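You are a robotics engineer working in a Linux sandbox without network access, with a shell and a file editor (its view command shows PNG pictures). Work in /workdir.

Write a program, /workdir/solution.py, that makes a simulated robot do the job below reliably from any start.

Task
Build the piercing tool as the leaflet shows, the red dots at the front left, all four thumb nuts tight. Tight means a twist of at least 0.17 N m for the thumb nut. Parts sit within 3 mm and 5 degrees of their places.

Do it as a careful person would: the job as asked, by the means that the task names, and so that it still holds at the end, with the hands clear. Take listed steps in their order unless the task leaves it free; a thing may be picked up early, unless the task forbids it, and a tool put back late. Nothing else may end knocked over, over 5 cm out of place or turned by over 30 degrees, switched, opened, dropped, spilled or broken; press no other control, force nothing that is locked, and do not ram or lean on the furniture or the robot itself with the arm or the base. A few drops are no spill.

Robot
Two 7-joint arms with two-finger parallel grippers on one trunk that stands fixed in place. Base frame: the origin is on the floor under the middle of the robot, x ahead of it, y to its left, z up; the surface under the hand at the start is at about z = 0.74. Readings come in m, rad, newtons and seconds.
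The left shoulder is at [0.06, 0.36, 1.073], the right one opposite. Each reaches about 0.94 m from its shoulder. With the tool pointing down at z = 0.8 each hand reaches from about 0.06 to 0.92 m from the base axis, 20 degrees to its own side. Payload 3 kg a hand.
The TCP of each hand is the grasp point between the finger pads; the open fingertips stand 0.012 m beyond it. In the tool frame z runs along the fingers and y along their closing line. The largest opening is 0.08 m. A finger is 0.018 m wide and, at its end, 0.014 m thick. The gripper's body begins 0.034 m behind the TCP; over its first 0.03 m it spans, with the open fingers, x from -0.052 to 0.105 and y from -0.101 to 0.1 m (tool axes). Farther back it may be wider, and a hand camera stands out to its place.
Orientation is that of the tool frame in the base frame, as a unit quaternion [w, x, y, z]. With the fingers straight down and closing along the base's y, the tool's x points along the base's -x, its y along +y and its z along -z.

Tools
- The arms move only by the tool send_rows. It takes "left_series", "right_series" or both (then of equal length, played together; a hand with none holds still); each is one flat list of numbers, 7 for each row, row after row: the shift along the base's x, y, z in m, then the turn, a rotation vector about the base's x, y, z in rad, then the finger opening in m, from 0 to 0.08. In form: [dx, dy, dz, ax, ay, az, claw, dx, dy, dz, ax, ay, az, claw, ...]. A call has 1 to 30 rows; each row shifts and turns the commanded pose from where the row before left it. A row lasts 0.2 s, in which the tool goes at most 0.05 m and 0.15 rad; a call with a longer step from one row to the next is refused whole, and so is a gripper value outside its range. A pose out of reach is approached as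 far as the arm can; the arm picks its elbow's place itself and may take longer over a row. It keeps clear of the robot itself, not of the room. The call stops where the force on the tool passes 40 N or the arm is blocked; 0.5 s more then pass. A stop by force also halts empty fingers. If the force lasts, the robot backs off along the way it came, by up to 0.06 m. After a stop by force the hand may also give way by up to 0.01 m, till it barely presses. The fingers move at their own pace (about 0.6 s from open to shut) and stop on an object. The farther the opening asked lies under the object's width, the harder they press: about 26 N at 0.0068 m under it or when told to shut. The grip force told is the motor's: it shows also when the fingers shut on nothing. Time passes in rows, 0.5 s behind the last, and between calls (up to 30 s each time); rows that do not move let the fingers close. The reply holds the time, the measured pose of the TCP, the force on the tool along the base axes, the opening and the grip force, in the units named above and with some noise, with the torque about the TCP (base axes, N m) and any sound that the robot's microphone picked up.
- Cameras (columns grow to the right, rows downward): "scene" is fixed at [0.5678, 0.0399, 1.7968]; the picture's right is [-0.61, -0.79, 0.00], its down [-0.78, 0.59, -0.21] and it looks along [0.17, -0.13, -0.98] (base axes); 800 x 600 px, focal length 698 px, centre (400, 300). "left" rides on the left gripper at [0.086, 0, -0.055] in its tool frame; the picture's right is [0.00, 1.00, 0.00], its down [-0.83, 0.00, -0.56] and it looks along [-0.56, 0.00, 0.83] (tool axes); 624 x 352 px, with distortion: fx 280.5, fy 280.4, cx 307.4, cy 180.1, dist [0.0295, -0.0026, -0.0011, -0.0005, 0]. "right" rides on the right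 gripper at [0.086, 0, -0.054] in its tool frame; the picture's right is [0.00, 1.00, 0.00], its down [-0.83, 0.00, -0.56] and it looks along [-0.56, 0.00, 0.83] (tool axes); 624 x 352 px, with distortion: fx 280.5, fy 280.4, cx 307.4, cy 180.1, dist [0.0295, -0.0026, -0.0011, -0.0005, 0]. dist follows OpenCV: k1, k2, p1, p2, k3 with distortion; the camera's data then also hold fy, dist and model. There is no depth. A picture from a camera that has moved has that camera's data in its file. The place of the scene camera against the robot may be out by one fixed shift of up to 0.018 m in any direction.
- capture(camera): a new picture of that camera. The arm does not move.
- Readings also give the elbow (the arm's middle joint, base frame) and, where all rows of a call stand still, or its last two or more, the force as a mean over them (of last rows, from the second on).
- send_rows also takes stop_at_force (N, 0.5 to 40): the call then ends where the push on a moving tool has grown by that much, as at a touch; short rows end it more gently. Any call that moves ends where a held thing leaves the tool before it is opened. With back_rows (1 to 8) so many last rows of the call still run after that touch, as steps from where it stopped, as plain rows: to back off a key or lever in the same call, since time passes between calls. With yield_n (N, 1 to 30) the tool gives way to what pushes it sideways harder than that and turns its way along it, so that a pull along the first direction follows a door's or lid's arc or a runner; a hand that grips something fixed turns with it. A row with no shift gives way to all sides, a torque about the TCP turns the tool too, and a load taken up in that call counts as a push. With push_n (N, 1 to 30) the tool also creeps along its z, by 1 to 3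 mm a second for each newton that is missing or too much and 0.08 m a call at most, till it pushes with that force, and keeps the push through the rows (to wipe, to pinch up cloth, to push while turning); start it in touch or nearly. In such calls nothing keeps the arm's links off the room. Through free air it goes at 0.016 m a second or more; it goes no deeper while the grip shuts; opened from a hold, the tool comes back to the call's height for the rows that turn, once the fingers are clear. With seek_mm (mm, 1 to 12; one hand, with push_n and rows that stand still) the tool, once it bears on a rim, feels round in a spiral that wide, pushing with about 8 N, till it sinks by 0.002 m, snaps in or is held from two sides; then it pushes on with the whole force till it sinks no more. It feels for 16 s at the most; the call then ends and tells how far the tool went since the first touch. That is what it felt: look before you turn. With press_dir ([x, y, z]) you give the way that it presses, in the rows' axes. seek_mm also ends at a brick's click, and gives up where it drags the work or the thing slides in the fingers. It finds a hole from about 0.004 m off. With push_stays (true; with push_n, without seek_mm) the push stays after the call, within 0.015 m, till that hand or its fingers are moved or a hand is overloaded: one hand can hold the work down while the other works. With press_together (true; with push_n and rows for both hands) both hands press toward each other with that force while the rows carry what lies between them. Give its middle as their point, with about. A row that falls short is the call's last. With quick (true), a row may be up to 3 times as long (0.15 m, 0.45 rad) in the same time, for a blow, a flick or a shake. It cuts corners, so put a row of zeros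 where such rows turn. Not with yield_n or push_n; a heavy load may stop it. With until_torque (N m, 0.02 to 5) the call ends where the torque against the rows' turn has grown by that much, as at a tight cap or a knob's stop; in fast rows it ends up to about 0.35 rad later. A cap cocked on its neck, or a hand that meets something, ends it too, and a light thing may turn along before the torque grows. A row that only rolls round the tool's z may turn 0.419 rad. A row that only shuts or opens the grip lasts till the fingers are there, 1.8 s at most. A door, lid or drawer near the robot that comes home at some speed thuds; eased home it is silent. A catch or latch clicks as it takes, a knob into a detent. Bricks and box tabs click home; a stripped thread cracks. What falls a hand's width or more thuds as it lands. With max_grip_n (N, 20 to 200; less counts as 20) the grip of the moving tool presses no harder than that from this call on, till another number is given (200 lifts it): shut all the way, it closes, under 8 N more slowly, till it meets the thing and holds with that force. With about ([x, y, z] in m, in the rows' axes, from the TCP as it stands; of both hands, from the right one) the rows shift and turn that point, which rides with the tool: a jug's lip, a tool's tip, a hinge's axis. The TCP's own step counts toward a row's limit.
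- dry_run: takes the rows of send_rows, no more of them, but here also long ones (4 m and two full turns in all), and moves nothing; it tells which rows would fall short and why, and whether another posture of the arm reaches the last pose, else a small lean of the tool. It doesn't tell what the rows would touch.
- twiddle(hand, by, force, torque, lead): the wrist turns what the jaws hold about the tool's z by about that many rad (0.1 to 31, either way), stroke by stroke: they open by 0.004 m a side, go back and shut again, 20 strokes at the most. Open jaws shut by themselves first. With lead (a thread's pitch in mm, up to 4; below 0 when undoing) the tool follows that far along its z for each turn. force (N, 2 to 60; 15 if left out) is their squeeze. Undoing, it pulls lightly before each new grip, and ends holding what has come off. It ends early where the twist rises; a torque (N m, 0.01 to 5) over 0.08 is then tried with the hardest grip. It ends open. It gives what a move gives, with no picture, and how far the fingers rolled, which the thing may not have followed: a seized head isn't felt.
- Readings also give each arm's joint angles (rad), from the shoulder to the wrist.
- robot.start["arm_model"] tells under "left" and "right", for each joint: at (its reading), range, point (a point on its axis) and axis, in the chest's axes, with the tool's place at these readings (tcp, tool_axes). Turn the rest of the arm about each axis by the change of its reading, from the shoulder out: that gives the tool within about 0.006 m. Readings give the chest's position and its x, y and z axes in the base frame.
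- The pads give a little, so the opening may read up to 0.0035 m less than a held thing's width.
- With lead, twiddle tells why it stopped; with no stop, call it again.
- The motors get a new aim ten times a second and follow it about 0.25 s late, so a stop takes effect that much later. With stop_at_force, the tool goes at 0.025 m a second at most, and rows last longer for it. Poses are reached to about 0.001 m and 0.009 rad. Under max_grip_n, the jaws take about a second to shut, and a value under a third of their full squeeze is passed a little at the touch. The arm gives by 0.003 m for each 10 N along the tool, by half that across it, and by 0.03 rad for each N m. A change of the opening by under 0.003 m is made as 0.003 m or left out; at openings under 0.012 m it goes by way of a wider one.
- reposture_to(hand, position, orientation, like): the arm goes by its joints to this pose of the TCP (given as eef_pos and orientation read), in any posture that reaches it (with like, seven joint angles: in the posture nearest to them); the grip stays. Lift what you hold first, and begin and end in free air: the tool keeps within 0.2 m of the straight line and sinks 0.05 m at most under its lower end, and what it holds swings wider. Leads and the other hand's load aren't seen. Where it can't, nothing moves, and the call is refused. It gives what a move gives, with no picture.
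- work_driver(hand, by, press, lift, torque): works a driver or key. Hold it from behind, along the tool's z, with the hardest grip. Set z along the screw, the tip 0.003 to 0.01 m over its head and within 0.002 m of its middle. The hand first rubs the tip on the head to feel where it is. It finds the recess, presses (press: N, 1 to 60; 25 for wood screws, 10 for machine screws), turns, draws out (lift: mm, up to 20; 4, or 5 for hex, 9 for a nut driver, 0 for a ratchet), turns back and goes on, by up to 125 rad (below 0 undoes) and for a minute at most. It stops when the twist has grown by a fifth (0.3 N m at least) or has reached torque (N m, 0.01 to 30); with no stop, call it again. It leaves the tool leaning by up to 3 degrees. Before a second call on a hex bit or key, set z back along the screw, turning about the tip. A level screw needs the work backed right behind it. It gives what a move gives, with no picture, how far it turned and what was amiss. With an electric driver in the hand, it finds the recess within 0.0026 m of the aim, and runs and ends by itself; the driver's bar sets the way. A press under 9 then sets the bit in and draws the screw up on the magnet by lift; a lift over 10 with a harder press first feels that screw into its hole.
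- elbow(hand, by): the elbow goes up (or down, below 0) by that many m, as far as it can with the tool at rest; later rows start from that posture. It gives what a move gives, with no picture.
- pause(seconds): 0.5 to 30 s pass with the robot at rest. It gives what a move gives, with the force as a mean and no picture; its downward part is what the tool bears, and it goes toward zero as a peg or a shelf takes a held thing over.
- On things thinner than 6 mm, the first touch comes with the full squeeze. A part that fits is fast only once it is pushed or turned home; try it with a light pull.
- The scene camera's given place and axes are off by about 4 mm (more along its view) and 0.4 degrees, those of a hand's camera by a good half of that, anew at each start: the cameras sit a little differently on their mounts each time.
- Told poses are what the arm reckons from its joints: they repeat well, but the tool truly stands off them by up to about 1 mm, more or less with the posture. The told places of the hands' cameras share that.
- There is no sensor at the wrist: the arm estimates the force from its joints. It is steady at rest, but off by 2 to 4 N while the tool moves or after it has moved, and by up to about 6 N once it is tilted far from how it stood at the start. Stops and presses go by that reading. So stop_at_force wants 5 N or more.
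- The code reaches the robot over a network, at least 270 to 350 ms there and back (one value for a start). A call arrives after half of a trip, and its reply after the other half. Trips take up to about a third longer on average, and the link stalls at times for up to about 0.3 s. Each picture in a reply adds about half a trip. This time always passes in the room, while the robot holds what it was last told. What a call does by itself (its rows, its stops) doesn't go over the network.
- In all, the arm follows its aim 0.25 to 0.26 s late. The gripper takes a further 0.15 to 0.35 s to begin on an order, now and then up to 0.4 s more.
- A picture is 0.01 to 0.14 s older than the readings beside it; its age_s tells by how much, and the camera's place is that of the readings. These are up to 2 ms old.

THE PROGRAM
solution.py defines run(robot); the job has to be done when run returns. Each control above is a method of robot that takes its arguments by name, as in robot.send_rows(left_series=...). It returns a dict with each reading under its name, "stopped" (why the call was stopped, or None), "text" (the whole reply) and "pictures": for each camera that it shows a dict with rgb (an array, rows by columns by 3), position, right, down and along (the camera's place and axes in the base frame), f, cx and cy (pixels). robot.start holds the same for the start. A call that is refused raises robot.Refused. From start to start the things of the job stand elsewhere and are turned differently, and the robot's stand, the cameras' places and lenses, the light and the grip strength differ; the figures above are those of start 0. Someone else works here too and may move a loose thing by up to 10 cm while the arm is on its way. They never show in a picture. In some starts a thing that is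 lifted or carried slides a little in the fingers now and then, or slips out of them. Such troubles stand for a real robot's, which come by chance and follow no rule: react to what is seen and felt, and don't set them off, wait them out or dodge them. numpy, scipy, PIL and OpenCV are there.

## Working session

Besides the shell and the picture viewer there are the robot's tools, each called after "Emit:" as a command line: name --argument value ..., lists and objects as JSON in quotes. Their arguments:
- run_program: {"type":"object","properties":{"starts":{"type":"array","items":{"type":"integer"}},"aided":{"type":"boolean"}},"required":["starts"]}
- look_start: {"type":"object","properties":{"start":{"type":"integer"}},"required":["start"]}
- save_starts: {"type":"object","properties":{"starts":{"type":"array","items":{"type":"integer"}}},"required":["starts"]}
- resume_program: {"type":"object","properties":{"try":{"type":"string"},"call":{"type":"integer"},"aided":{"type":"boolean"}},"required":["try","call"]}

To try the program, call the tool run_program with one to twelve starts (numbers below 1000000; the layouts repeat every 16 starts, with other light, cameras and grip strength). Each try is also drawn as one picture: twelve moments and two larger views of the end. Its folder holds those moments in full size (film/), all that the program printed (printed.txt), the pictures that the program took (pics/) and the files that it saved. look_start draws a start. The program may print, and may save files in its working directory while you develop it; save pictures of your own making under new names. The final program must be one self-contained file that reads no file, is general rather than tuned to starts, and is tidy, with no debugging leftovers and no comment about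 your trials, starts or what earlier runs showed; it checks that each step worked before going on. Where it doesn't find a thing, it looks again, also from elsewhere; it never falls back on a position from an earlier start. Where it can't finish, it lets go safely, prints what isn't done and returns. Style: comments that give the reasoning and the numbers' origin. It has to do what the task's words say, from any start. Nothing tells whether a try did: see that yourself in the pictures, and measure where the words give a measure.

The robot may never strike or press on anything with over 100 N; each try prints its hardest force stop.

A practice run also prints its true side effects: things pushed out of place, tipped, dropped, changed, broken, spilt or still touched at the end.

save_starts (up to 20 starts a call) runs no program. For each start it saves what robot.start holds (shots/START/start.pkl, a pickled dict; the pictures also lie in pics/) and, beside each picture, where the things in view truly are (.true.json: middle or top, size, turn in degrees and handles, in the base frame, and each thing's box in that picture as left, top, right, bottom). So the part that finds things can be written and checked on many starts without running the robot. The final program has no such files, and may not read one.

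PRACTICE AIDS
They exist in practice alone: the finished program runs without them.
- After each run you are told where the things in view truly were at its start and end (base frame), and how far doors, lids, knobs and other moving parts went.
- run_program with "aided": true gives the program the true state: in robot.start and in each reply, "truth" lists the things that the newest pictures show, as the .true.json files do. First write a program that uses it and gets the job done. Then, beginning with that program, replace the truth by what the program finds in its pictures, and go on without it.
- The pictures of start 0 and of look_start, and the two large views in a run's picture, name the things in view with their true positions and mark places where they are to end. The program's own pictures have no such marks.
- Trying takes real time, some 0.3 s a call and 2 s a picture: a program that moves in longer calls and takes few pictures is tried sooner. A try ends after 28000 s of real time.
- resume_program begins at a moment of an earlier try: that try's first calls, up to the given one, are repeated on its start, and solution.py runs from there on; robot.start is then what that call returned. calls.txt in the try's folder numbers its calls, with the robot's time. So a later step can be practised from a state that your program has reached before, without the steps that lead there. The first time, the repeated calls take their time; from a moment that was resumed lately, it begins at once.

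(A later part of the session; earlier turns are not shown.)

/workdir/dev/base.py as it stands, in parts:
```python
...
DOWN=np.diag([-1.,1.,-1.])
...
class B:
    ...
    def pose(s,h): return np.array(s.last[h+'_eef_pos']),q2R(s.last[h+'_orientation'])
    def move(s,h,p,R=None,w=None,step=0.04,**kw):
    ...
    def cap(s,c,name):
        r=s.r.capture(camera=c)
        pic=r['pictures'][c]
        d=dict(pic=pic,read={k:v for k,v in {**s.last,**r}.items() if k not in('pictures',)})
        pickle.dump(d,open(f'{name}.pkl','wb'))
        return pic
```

```bash
cd /workdir; ls . runs/002_start0 runs/002_start0/*/ | head -100; head -30 runs/002_start0/printed.txt; head -20 runs/002_start0/calls.txt; grep -n -i "reach\|short" -r runs/002_start0/*.txt | head
```

```text
.:
dev
pics
runs
shots
solution.py
start0
v

runs/002_start0:
back.pkl
bol0.pkl
bol1.pkl
bol2.pkl
buttons.pkl
calls.txt
die.pkl
film
film.png
holder.pkl
leaf0.pkl
leaf1.pkl
leafb0.pkl
leafb1.pkl
nuts.pkl
pics
printed.txt
punches.pkl
solution.py
springs.pkl
strip.pkl

runs/002_start0/film/:
00_0s.png
01_5s.png
02_12s.png
03_13s.png
04_19s.png
05_25s.png
06_25s.png
07_30s.png
08_35s.png
09_42s.png
10_48s.png
11_49s.png

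runs/002_start0/pics/:
000_left.json
000_left.png
000_right.json
000_right.png
000_scene.json
000_scene.png
003_right.json
003_right.png
006_right.json
006_right.png
008_right.json
008_right.png
011_right.json
011_right.png
012_scene.json
012_scene.png
014_right.json
014_right.png
016_right.json
016_right.png
019_right.json
019_right.png
022_right.json
022_right.png
025_right.json
025_right.png
027_right.json
027_right.png
030_right.json
030_right.png
034_right.json
034_right.png
039_left.json
039_left.png
041_left.json
041_left.png
044_left.json
044_left.png
/workdir/runs/002_start0
['Refused', '__class__', '__copy__', '__deepcopy__', '__delattr__', '__dict__', '__dir__', '__doc__', '__eq__', '__firstlineno__', '__format__', '__ge__', '__getattr__', '__getattribute__', '__getstate__', '__gt__', '__hash__', '__init__', '__init_subclass__', '__le__', '__lt__', '__module__', '__ne__', '__new__', '__reduce__', '__reduce_ex__', '__repr__', '__setattr__', '__sizeof__', '__static_attributes__', '__str__', '__subclasshook__', '__weakref__', '_answer', '_n', 'start']
move left [0.55 0.4  1.05] -> [0.5497, 0.4001, 1.0498] None [-0.5, -0.8, -2.1] []
0.7786636352539062
time_s: 1.7
left_eef_pos: [0.5497, 0.4001, 1.0498]
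left_orientation: [0.0, 0.001, 1.0, -0.001]
left_wrist_force: [-0.5, -0.8, -2.1]
left_ft_torque: [-0.09, -0.29, -0.08]
left_gripper_width: 0.0799
left_grip_force: 0.2
left_joint angles: [-0.01, -0.143, -0.072, 2.292, -0.009, 0.993, -0.077]
left_elbow: [0.0961, 0.366, 1.3981]
right_eef_pos: [0.5326, -0.19, 1.086]
right_orientation: [0.0, 0.001, 1.0, 0.0]
right_wrist_force: [0.1, -0.9, -0.3]
right_ft_torque: [-0.01, 0.14, 0.08]
right_gripper_width: 0.0799
right_grip_force: 0.0
right_joint angles: [0.248, -0.147, 0.094, 2.197, 0.016, 1.091, 0.335]
right_elbow: [0.0921, -0.344, 1.3981]
left joints allow a turn about the tool's z of: [3.665, -2.094]
chest position: [0.0002, -0.0002, 1.073]
chest axes: [[1.0, 0.0001, -0.0001], [-0.0001, 1.0, 0.0002], [0.0001, -0.0002, 1.0]]
dict_keys(['stopped', 'text', 'time_s', 'left_eef_pos', 'left_orientation', 'left_wrist_force', 'left_ft_torque', 'left_gripper_width', 'left_grip_force', 'left_joint angles', 'left_elbow', 'right_eef_pos', 'right_orientation', 'right_wrist_force', 'right_ft_torque', 'right_gripper_width', 'right_grip_force', 'right_joint angles', 'right_elbow', "left joints allow a turn about the tool's z of", 'chest position', 'chest axes', 'truth', 'pictures'])
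move right [0.85 0.05 1.02] -> [0.8328, 0.0364, 1.0231] None [0.2, -1.6, -0.4] []
0.7115845680236816
move right [0.9  0.05 0.94] -> [0.8329, 0.0367, 1.0221] None [0.4, -1.3, 0.0] []
move right [ 0.85 -0.1   1.02] -> [0.8503, -0.099, 1.0199] None [-0.6, -0.6, -0.3] []
0.6741797924041748
1 1.7 s send_rows
2 4.9 s send_rows
3 5.2 s capture
4 6.4 s send_rows
5 6.8 s capture
6 9.6 s send_rows
7 10.0 s capture
8 12.5 s send_rows
9 12.8 s capture
10 13.3 s capture
11 15.1 s send_rows
12 15.4 s capture
13 17.0 s send_rows
14 17.3 s capture
15 18.9 s send_rows
16 19.2 s capture
17 21.4 s send_rows
18 22.5 s send_rows
19 22.8 s capture
20 25.2 s send_rows
```

```bash
cd /workdir; cat > dev/show.py <<'EOF'
import sys,pickle,cv2,numpy as np
def load(f):
    if f.endswith('.pkl'):
        return pickle.load(open(f,'rb'))['pic']['rgb'][:,:,::-1].copy()
    return cv2.imread(f)
if __name__=='__main__':
    out=sys.argv[1]; sc=float(sys.argv[2]); cols=int(sys.argv[3])
    ims=[cv2.resize(load(f)[::-1,::-1],None,fx=sc,fy=sc,interpolation=cv2.INTER_CUBIC) for f in sys.argv[4:]]
    while len(ims)%cols: ims.append(ims[0]*0)
    cv2.imwrite(out,np.vstack([np.hstack(ims[i:i+cols]) for i in range(0,len(ims),cols)]))
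EOF
R=runs/002_start0; python3 dev/show.py v/a.png 2.4 1 $R/leaf1.pkl $R/leafb1.pkl;  python3 dev/show.py v/b.png 1.5 2 $R/{bol1,bol2,strip,back,holder,nuts}.pkl;  python3 dev/show.py v/c.png 1.5 2 $R/{die,buttons,punches,springs}.pkl
```

```text
(no output)
```

View /workdir/v/a.png

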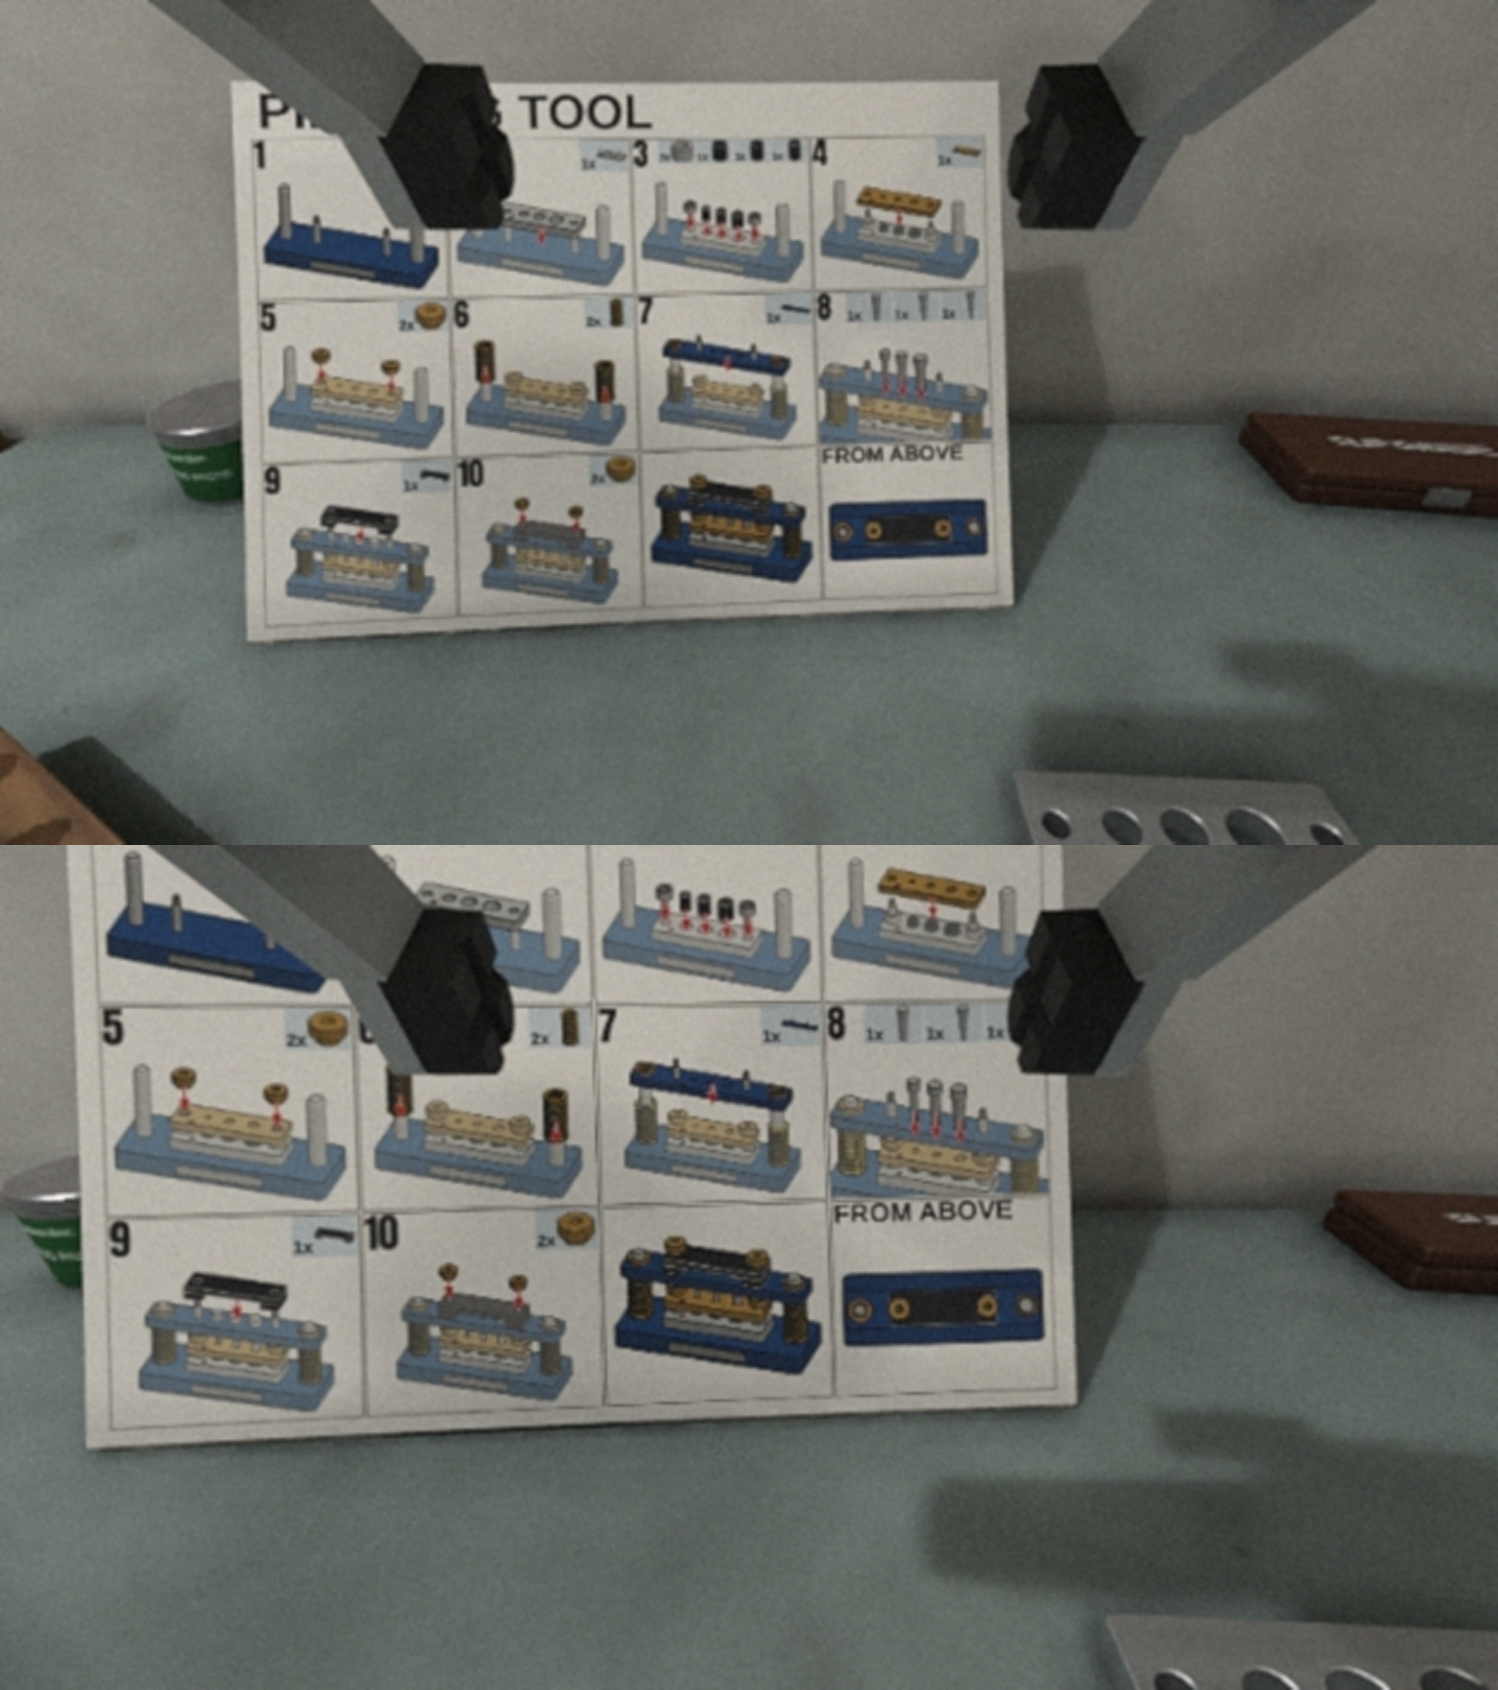

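View /workdir/v/b.png

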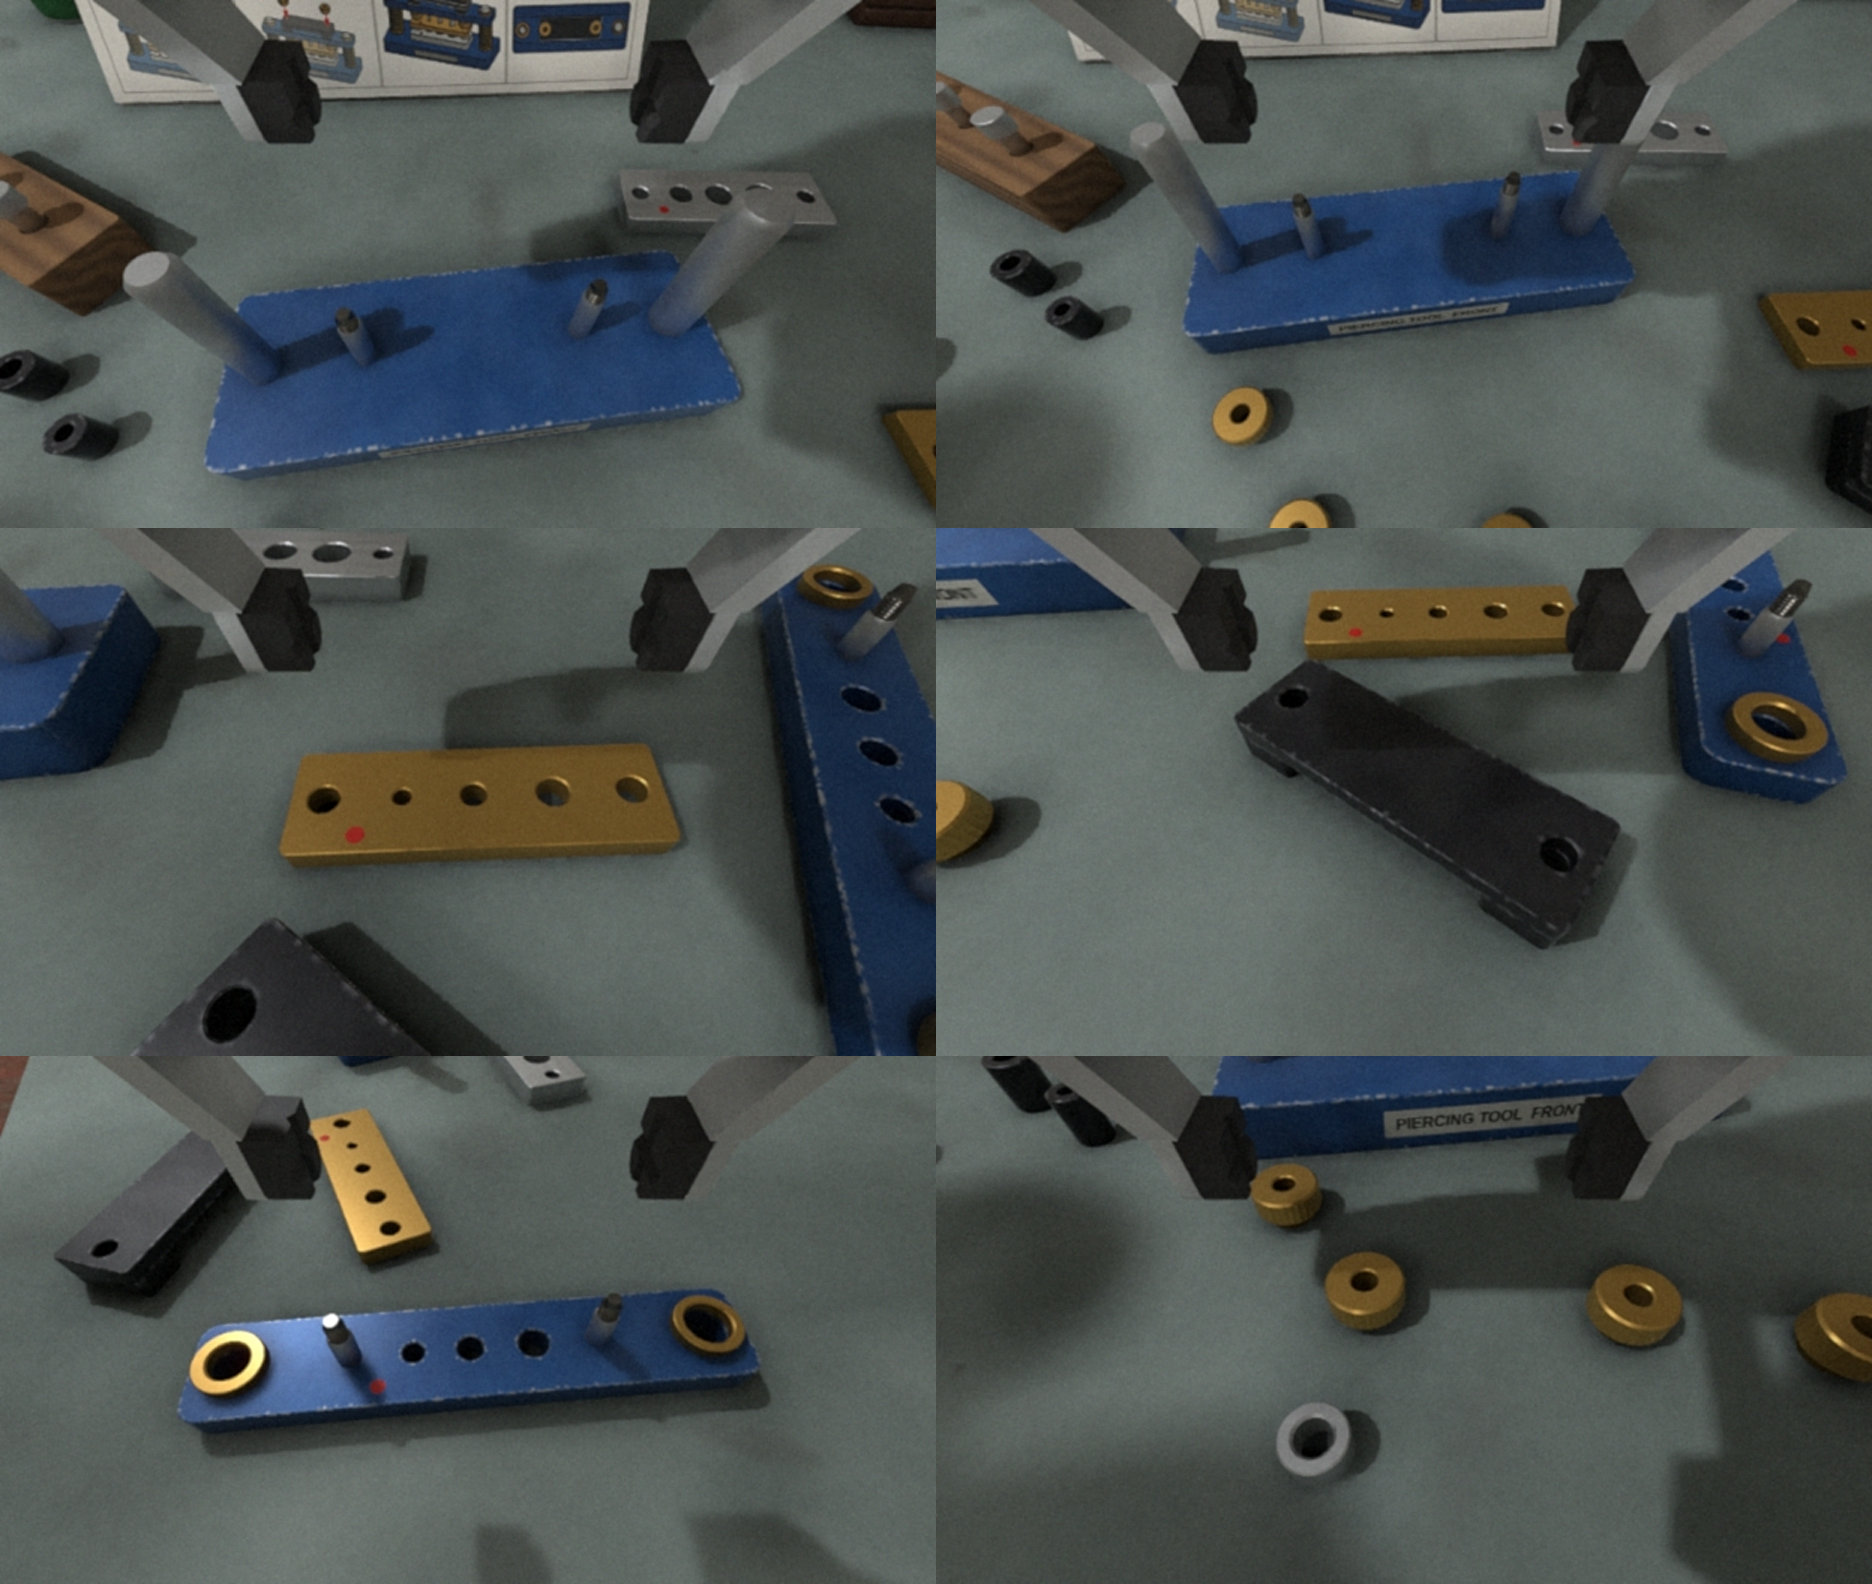

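View /workdir/v/c.png

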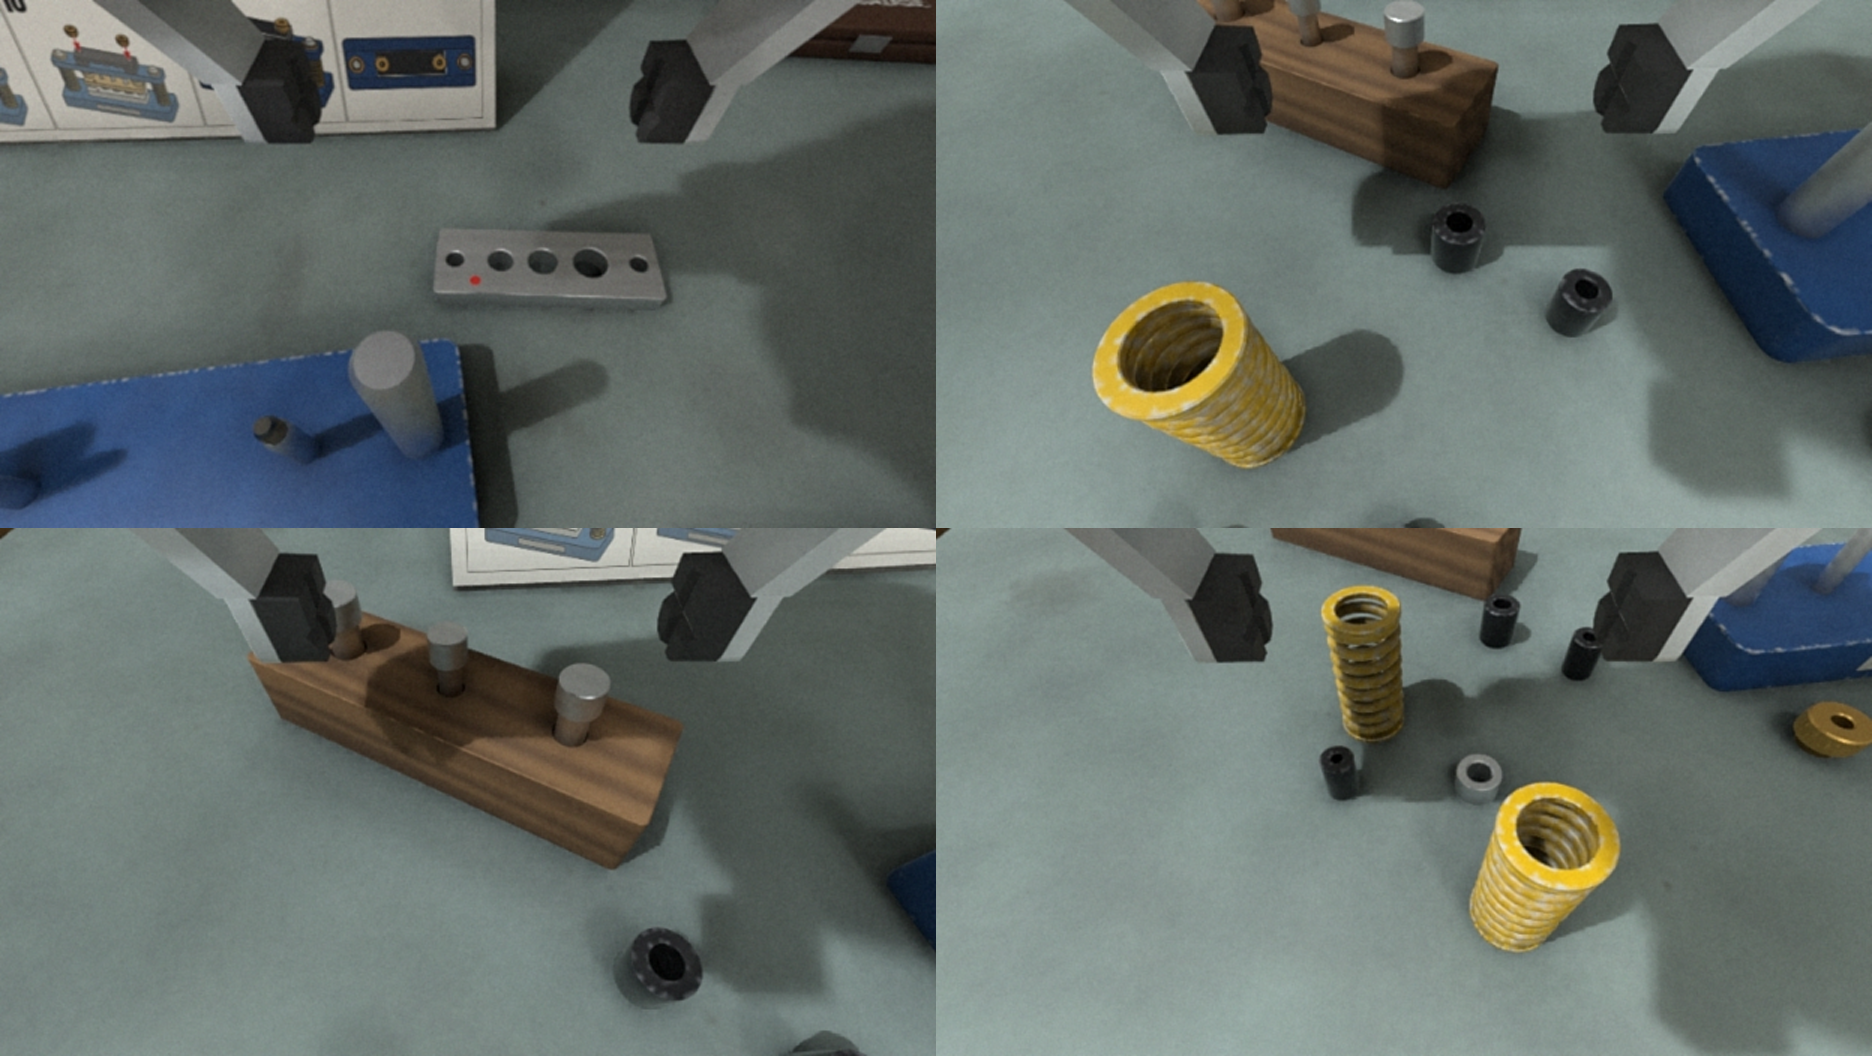

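```bash
cd /workdir; cat dev/base.py > solution.py; cat >> solution.py <<'EOF'
def run(robot):
    b=B(robot)
    c=np.array([0.793,-0.109]); a=np.radians(-82); u=np.array([np.cos(a),np.sin(a)])
    p=c+u*0.096
    b.move('right',[*p,0.92],DOWN)
    # small corrections
    for i in range(4): b.move('right',[*p,0.92],DOWN); print(b.last['right_orientation'])
    for i in range(3):
        r=robot.pause(seconds=0.5); print(r['right_eef_pos'],r['right_orientation'],r['right_wrist_force'])
    for d in (0.0002,0.0002,0.0002,0.0002,0.0002,-0.0002,-0.0002,-0.0002,-0.0002,-0.0005,-0.0005,0,0,0):
        r=robot.send_rows(right_series=[0,d,0,0,0,0,0.08]); print(d,r['right_eef_pos'],r['right_orientation'],r['right_wrist_force'],r['time_s'])
    b.last=r
    print(robot.dry_run(right_series=[0.1,0,0,0,0,0,0.08]))
    b.move('right',[*p,0.835],DOWN,stop_at_force=10)
    b.move('right',[*p,0.835],DOWN,w=0)
    print(b.last['text'])
    b.cap('right','grip')
    for i in range(7):
        r=robot.send_rows(right_series=[-0.005,0,0,0,0,0,0.0]*2,stop_at_force=30); print(r['right_eef_pos'],r['right_wrist_force'],r['right_ft_torque'],r['stopped'])
        if r['stopped']: break
    r=robot.send_rows(right_series=[0,0,0.002,0,0,0,0.0]*3,stop_at_force=30); print(r['text'])
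    r=robot.pause(seconds=1); print(r['text'])
    r=robot.send_rows(right_series=[0,0,-0.002,0,0,0,0.0]*3); b.last=r
    b.move('right',b.pose('right')[0],w=0.08)
    b.move('right',b.pose('right')[0]+[0,0,0.1])
EOF
```

```text
(no output)
```

Emit:
run_program --starts '[0]' --aided true

```text
start 0: the program ran to its end; ended at 47 s after 37 calls; force stops 0; side effects: none; picture: runs/003_start0/film.png
truly, at the start (base frame, m): bolster middle [0.793, -0.109, 0.796], turned -82.0 degrees; die plate middle [0.901, -0.27, 0.747], turned -92.0 degrees; small die button middle [0.678, 0.186, 0.751], turned -86.0 degrees; small punch middle [0.881, 0.172, 0.773], turned -118.0 degrees; medium die button middle [0.754, 0.067, 0.751], turned -124.0 degrees; medium punch middle [0.857, 0.128, 0.773], turned -118.0 degrees; large die button middle [0.782, 0.107, 0.751], turned -69.0 degrees; large punch middle [0.904, 0.216, 0.773], turned -118.0 degrees; spacer middle [0.608, -0.054, 0.746], turned -90.0 degrees; spacer middle [0.679, 0.127, 0.746], turned -55.0 degrees; stripper plate middle [0.75, -0.371, 0.745], turned -88.0 degrees; die spring middle [0.624, 0.12, 0.77], turned -118.0 degrees; die spring middle [0.719, 0.175, 0.77], turned -81.0 degrees; punch holder middle [0.767, -0.509, 0.761], turned -16.0 degrees; backing plate middle [0.654, -0.356, 0.75], turned -126.0 degrees; thumb nut middle [0.703, -0.031, 0.747], turned -60.0 degrees
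truly, at the end (base frame, m): bolster middle [0.773, -0.113, 0.796], turned -92.0 degrees; die plate middle [0.901, -0.27, 0.747], turned -92.0 degrees; small die button middle [0.678, 0.186, 0.751], turned -86.0 degrees; small punch middle [0.881, 0.172, 0.773], turned -118.0 degrees; medium die button middle [0.754, 0.067, 0.751], turned -124.0 degrees; medium punch middle [0.857, 0.128, 0.773], turned -118.0 degrees; large die button middle [0.782, 0.107, 0.751], turned -69.0 degrees; large punch middle [0.904, 0.216, 0.773], turned -118.0 degrees; spacer middle [0.608, -0.054, 0.746], turned -90.0 degrees; spacer middle [0.679, 0.127, 0.746], turned -55.0 degrees; stripper plate middle [0.75, -0.371, 0.745], turned -88.0 degrees; die spring middle [0.624, 0.12, 0.77], turned -118.0 degrees; die spring middle [0.719, 0.175, 0.77], turned -81.0 degrees; punch holder middle [0.767, -0.509, 0.761], turned -16.0 degrees; backing plate middle [0.654, -0.356, 0.75], turned -126.0 degrees; thumb nut middle [0.703, -0.031, 0.747], turned -60.0 degrees
-0.3021, 1.1822]
right joints allow a turn about the tool's z of: [2.094, -4.189]
chest position: [0.0001, -0.0001, 1.073]
chest axes: [[1.0, 0.0, 0.0], [0.0, 1.0, 0.0001], [0.0, -0.0001, 1.0]]
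[0.8005, -0.2082, 0.8352] [13.0, -4.7, 0.0] [0.13, 0.14, 0.09] None
[0.7903, -0.2096, 0.835] [9.7, -7.6, 0.0] [0.31, -0.13, -0.13] None
[0.7801, -0.2105, 0.8347] [11.6, -8.6, 0.3] [-0.28, -0.15, -0.13] None
[0.7699, -0.2112, 0.8338] [11.1, -9.5, 0.1] [-0.07, -0.06, -0.06] None
[0.7596, -0.2112, 0.8336] [10.6, -10.3, -0.5] [0.19, 0.02, -0.1] None
[0.7471, -0.2053, 0.835] [0.3, -2.0, -0.7] [0.08, -0.08, -0.07] stopped in row 2 (right hand): the held thing left the tool; the commanded pose is now the measured one
time_s: 40.5
left_eef_pos: [0.5726, 0.224, 1.0005]
left_orientation: [0.0, 0.0, 1.0, 0.0]
left_wrist_force: [-0.8, -0.8, -1.1]
left_ft_torque: [-0.16, -0.14, 0.08]
left_gripper_width: 0.0799
left_grip_force: 0.0
left_joint angles: [0.152, 0.031, 0.108, 2.222, -0.005, 0.888, 0.262]
left_elbow: [0.1498, 0.3372, 1.3862]
right_eef_pos: [0.7468, -0.2053, 0.8409]
right_orientation: [0.0, 0.0, 1.0, 0.0]
right_wrist_force: [-0.1, -1.9, -1.2]
right_ft_torque: [0.2, -0.03, -0.04]
right_gripper_width: 0.0
right_grip_force: 20.7
right_joint angles: [0.19, 0.757, 0.038, 1.553, -0.035, 0.831, 0.243]
right_elbow: [0.3311, -0.305, 1.246]
right joints allow a turn about the tool's z of: [2.269, -4.363]
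chest position: [0.0001, 0.0, 1.073]
chest axes: [[1.0, 0.0, 0.0], [0.0, 1.0, 0.0], [0.0, 0.0, 1.0]]
time_s: 42.3
left_eef_pos: [0.5726, 0.224, 1.0005]
left_orientation: [0.0, 0.0, 1.0, 0.0]
left_wrist_force: [-0.8, -0.7, -1.1]
left_mean force: [-0.81, -0.76, -1.08]
left_ft_torque: [-0.16, -0.13, 0.08]
left_gripper_width: 0.0799
left_grip_force: 0.0
left_joint angles: [0.152, 0.031, 0.108, 2.222, -0.005, 0.888, 0.262]
left_elbow: [0.1498, 0.3372, 1.3862]
right_eef_pos: [0.7469, -0.2053, 0.8409]
right_orientation: [0.0, 0.0, 1.0, 0.0]
right_wrist_force: [-0.2, -1.9, -1.3]
right_mean force: [-0.23, -1.88, -1.23]
right_ft_torque: [0.2, -0.03, -0.03]
right_gripper_width: 0.0
right_grip_force: 21.3
right_joint angles: [0.19, 0.757, 0.038, 1.553, -0.035, 0.831, 0.243]
right_elbow: [0.3311, -0.305, 1.246]
chest position: [0.0001, 0.0, 1.073]
chest axes: [[1.0, 0.0, 0.0], [0.0, 1.0, 0.0], [0.0, 0.0, 1.0]]
move right [ 0.7472 -0.2051  0.8352] -> [0.7472, -0.2051, 0.8353] None [-0.8, -1.8, -0.8] []
move right [ 0.7472 -0.2051  0.9353] -> [0.7467, -0.2054, 0.9345] None [0.2, -1.0, 0.2] []
```

```bash
cd /workdir; grep -v "^left\|^chest" runs/003_start0/printed.txt | head -60 | cut -c1-600
```

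```text
move right [ 0.8064 -0.2041  0.92  ] -> [0.8065, -0.2043, 0.9221] None [0.4, -1.1, 1.4] []
move right [ 0.8064 -0.2041  0.92  ] -> [0.8061, -0.2037, 0.9186] None [1.3, -1.0, 0.6] []
[0.0, 0.001, 1.0, 0.0]
move right [ 0.8064 -0.2041  0.92  ] -> [0.8067, -0.2044, 0.9195] None [1.2, -0.9, 0.3] []
[0.0, 0.001, 1.0, 0.0]
move right [ 0.8064 -0.2041  0.92  ] -> [0.8067, -0.2046, 0.9204] None [1.3, -1.0, 0.2] []
[0.0, -0.004, 1.0, 0.0]
move right [ 0.8064 -0.2041  0.92  ] -> [0.8058, -0.2037, 0.9201] None [1.4, -1.2, 0.5] []
[0.0, 0.001, 1.0, 0.0]
[0.806, -0.2037, 0.9194] [0.0, 0.001, 1.0, 0.0] [1.5, -1.3, 0.3]
[0.806, -0.2037, 0.9194] [0.0, 0.001, 1.0, 0.0] [1.4, -1.3, 0.3]
[0.806, -0.2037, 0.9194] [0.0, 0.001, 1.0, 0.0] [1.6, -1.4, 0.3]
0.0002 [0.806, -0.2037, 0.9194] [0.0, 0.001, 1.0, 0.0] [1.5, -1.2, 0.2] 11.6
0.0002 [0.806, -0.2037, 0.9194] [0.0, 0.001, 1.0, 0.0] [1.5, -1.4, 0.2] 12.6
0.0002 [0.806, -0.2037, 0.9194] [0.0, 0.001, 1.0, 0.0] [1.5, -1.2, 0.3] 13.7
0.0002 [0.8058, -0.2025, 0.9199] [0.0, 0.001, 1.0, 0.0] [1.6, -1.0, 0.2] 14.8
0.0002 [0.8059, -0.2026, 0.9198] [0.0, 0.001, 1.0, 0.0] [1.5, -1.1, 0.1] 15.9
-0.0002 [0.8059, -0.2026, 0.9198] [0.0, 0.001, 1.0, 0.0] [1.6, -1.1, 0.0] 17.0
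-0.0002 [0.8059, -0.2026, 0.9198] [0.0, 0.001, 1.0, 0.0] [1.6, -1.0, 0.0] 18.0
-0.0002 [0.8059, -0.2026, 0.9198] [0.0, 0.001, 1.0, 0.0] [1.7, -0.9, 0.0] 19.1
-0.0002 [0.8065, -0.2034, 0.9197] [0.0, 0.001, 1.0, 0.0] [1.4, -0.6, 0.0] 20.1
-0.0005 [0.8066, -0.2033, 0.9197] [0.0, 0.001, 1.0, 0.0] [1.5, -0.7, -0.1] 21.1
-0.0005 [0.8057, -0.2042, 0.9197] [0.0, 0.001, 1.0, 0.0] [1.6, -0.3, -0.3] 22.1
0 [0.8057, -0.2042, 0.9197] [0.0, 0.001, 1.0, 0.0] [1.6, -0.4, -0.2] 23.1
0 [0.8057, -0.2042, 0.9197] [0.0, 0.001, 1.0, 0.0] [1.7, -0.3, -0.2] 24.1
0 [0.8057, -0.2041, 0.9197] [0.0, 0.001, 1.0, 0.0] [1.6, -0.3, -0.2] 25.1
{'stopped': None, 'text': 'right hand would fall short: row 1 (row 1: the arm is stretched; short by 0.055 m and 0.0 rad; no clear posture reaches the last pose from here)', 'right hand would fall short': 'row 1 (row 1: the arm is stretched; short by 0.055 m and 0.0 rad; no clear posture reaches the last pose from here)', 'truth': [{'name': 'bolster', 'centre': [0.793, -0.109, 0.796], 'size': [0.236, 0.084, 0.112], 'yaw': -82.0, 'tilt': 0, 'foot_top_z': [0.74, 0.852]}, {'name': 'die plate', 'centre': [0.901, -0.27, 0.747], 'size': [0.126, 0.044, 0.014], 'yaw': -92.0, 'tilt': 0, 'foot_top_z': [
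move right [ 0.8064 -0.2041  0.835 ] -> [0.8062, -0.2042, 0.8351] None [0.0, 0.3, 0.0] []
move right [ 0.8064 -0.2041  0.835 ] -> [0.8071, -0.2068, 0.8353] None [0.6, -2.9, -0.1] []
time_s: 31.2
right_eef_pos: [0.8071, -0.2068, 0.8353]
right_orientation: [0.0, 0.002, 1.0, 0.0]
right_wrist_force: [0.6, -2.9, -0.1]
right_ft_torque: [-0.19, -0.09, 0.05]
right_gripper_width: 0.0188
right_grip_force: 26.5
right_joint angles: [0.18, 0.974, 0.033, 1.173, -0.035, 0.995, 0.222]
right_elbow: [0.3621, -0.3021, 1.1822]
right joints allow a turn about the tool's z of: [2.094, -4.189]
[0.8005, -0.2082, 0.8352] [13.0, -4.7, 0.0] [0.13, 0.14, 0.09] None
[0.7903, -0.2096, 0.835] [9.7, -7.6, 0.0] [0.31, -0.13, -0.13] None
[0.7801, -0.2105, 0.8347] [11.6, -8.6, 0.3] [-0.28, -0.15, -0.13] None
[0.7699, -0.2112, 0.8338] [11.1, -9.5, 0.1] [-0.07, -0.06, -0.06] None
[0.7596, -0.2112, 0.8336] [10.6, -10.3, -0.5] [0.19, 0.02, -0.1] None
[0.7471, -0.2053, 0.835] [0.3, -2.0, -0.7] [0.08, -0.08, -0.07] stopped in row 2 (right hand): the held thing left the tool; the commanded pose is now the measured one
time_s: 40.5
right_eef_pos: [0.7468, -0.2053, 0.8409]
right_orientation: [0.0, 0.0, 1.0, 0.0]
right_wrist_force: [-0.1, -1.9, -1.2]
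right_ft_torque: [0.2, -0.03, -0.04]
right_gripper_width: 0.0
right_grip_force: 20.7
right_joint angles: [0.19, 0.757, 0.038, 1.553, -0.035, 0.831, 0.243]
right_elbow: [0.3311, -0.305, 1.246]
right joints allow a turn about the tool's z of: [2.269, -4.363]
time_s: 42.3
right_eef_pos: [0.7469, -0.2053, 0.8409]
right_orientation: [0.0, 0.0, 1.0, 0.0]
right_wrist_force: [-0.2, -1.9, -1.3]
right_mean force: [-0.23, -1.88, -1.23]
```

View /workdir/runs/003_start0/film.png

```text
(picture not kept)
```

```bash
cd /workdir; cat > dev/base.py <<'EOF'
import numpy as np, cv2, pickle, os, time
from scipy.spatial.transform import Rotation as Rot
DOWN=np.diag([-1.,1.,-1.])
def Rz(a): return Rot.from_rotvec([0,0,a]).as_matrix()
def Ry(a): return Rot.from_rotvec([0,a,0]).as_matrix()
def Rx(a): return Rot.from_rotvec([a,0,0]).as_matrix()
def q2R(q): return Rot.from_quat([q[1],q[2],q[3],q[0]]).as_matrix()
def ori(yaw,tilt=0): return Rz(np.radians(yaw))@Ry(-np.radians(tilt))@DOWN
CAM=np.array([0.086,0,-0.055]); LOOK=np.array([-0.563,0,0.826])
class B:
    def __init__(s,robot):
        s.r=robot; s.last=robot.start; s.n=0
        s.w={h:robot.start[h+'_gripper_width'] for h in('left','right')}
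        s.cmd={h:s.pose(h) for h in('left','right')}
    def pose(s,h): return np.array(s.last[h+'_eef_pos']),q2R(s.last[h+'_orientation'])
    def move(s,h,p,R=None,w=None,step=0.04,quiet=False,**kw):
        p0,R0=s.cmd[h]; p=np.array(p,float)
        R=R0 if R is None else R
        if w is not None: s.w[h]=w
        d=np.array(p)-p0; rv=Rot.from_matrix(R@R0.T).as_rotvec()
        n=int(max(1,np.ceil(np.linalg.norm(d)/step),np.ceil(np.linalg.norm(rv)/0.14)))
        rows=[list(d/n)+list(rv/n)+[min(0.08,s.w[h])]]*n
        s.cmd[h]=(p,R)
        for i in range(0,n,30):
            s.last=s.r.send_rows(**{h+'_series':[float(x) for r in rows[i:i+30] for x in r]},**kw)
            if s.last['stopped']: break
        err=s.pose(h)[0]-p
        if s.last['stopped'] or np.linalg.norm(err)>0.005: s.cmd[h]=s.pose(h)
        if not quiet: print('move',h,np.round(p,4),'err',np.round(err*1000,1),np.round(Rot.from_matrix(s.pose(h)[1]@R.T).as_rotvec()*1000),s.last['stopped'],s.last[h+'_wrist_force'],s.last[h+'_gripper_width'])
        return s.last
    def view(s,h,target,yaw,tilt,dist,name):
        R=ori(yaw,tilt); p=np.array(target)-R@(CAM+LOOK*dist)
        r=s.r.dry_run
        s.move(h,p,R); return s.cap(h,name)
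    def cap(s,c,name):
        r=s.r.capture(camera=c)
        pic=r['pictures'][c]
        d=dict(pic=pic,read={k:v for k,v in {**s.last,**r}.items() if k not in('pictures',)})
        pickle.dump(d,open(f'{name}.pkl','wb'))
        return pic
EOF
cat dev/base.py > solution.py; cat >> solution.py <<'EOF'
def run(robot):
    b=B(robot)
    rng=np.random.default_rng(0)
    b.move('left',[0.5,0.4,1.05])
    p=np.array([0.7,-0.1,0.93])
    b.move('right',p,DOWN)
    for mag in (0.02,0.005,0.002,0.001):
        print(mag)
        for i in range(8):
            d=rng.normal(size=3); d*=mag/np.linalg.norm(d)
            b.move('right',p+d,quiet=True); b.move('right',p)
    print('slow descents')
    for i in range(4):
        b.move('right',p+[0,0,0.02],quiet=True)
        for k in range(5): b.move('right',p+[0,0,0.016-0.004*k],step=0.001)
    print('ramp')
    for i in range(20):
        b.move('right',p+[0,0.0002*i,0]); print(b.last['right_joint angles'])
    t=[0.75,-0.371,0.75]
    for i,(yaw,tilt,d) in enumerate([(0,0,.2),(60,0,.2),(110,0,.2),(60,-30,.2),(0,-30,.2),(-45,0,.2),(-90,0,.2),(-90,-30,0.18),(-90,15,.2),(0,20,.2),(0,0,.28),(0,-20,0.17)]):
        b.view('right',t,yaw,tilt,d,f'strip{i}')
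    print(b.last['text'])
    b.move('right',[0.72,-0.4,0.92],DOWN)
    t=[0.767,-0.509,0.76]
    for i,(yaw,tilt,d) in enumerate([(0,0,.23),(74,0,.22),(74,-30,.22),(74,25,.22),(-45,0,.23),(-100,0,.22),(-100,25,0.22)]):
        b.view('right',t,yaw,tilt,d,f'holder{i}')
    b.move('right',[0.72,-0.4,0.92],DOWN)
    t=[0.654,-0.356,0.755]
    for i,(yaw,tilt,d) in enumerate([(-36,-30,.18),(-36,0,.18),(-36,35,.2),(54,0,.2),(54,30,.2)]):
        b.view('right',t,yaw,tilt,d,f'back{i}')
    b.move('right',[0.72,-0.3,0.95],DOWN)
    t=[0.793,-0.109,0.79]
    for i,(yaw,tilt,d) in enumerate([(8,0,.25),(8,25,.22),(8,40,.22),(60,10,.26),(98,0,.27),(8,-20,.27),(-40,0,.26),(-82,0,.27)]):
        b.view('right',t,yaw,tilt,d,f'bol{i}')
    b.move('right',[0.75,-0.25,0.95],DOWN)
    t=[0.901,-0.27,0.75]
    for i,(yaw,tilt,d) in enumerate([(0,20,.2),(0,35,.18),(-30,25,.2),(10,10,.25)]):
        b.view('right',t,yaw,tilt,d,f'die{i}')
    b.move('right',[0.7,-0.25,0.95],DOWN)
    t=[0.63,-0.07,0.75]
    b.move('right',[0.63,-0.07,0.9],DOWN)
    for i,(yaw,tilt,d) in enumerate([(0,0,.15),(0,-30,.16),(0,35,.17),(60,0,.15),(60,35,.17)]):
        b.view('right',t,yaw,tilt,d,f'nut{i}')
EOF
```

```text
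(no output)
```

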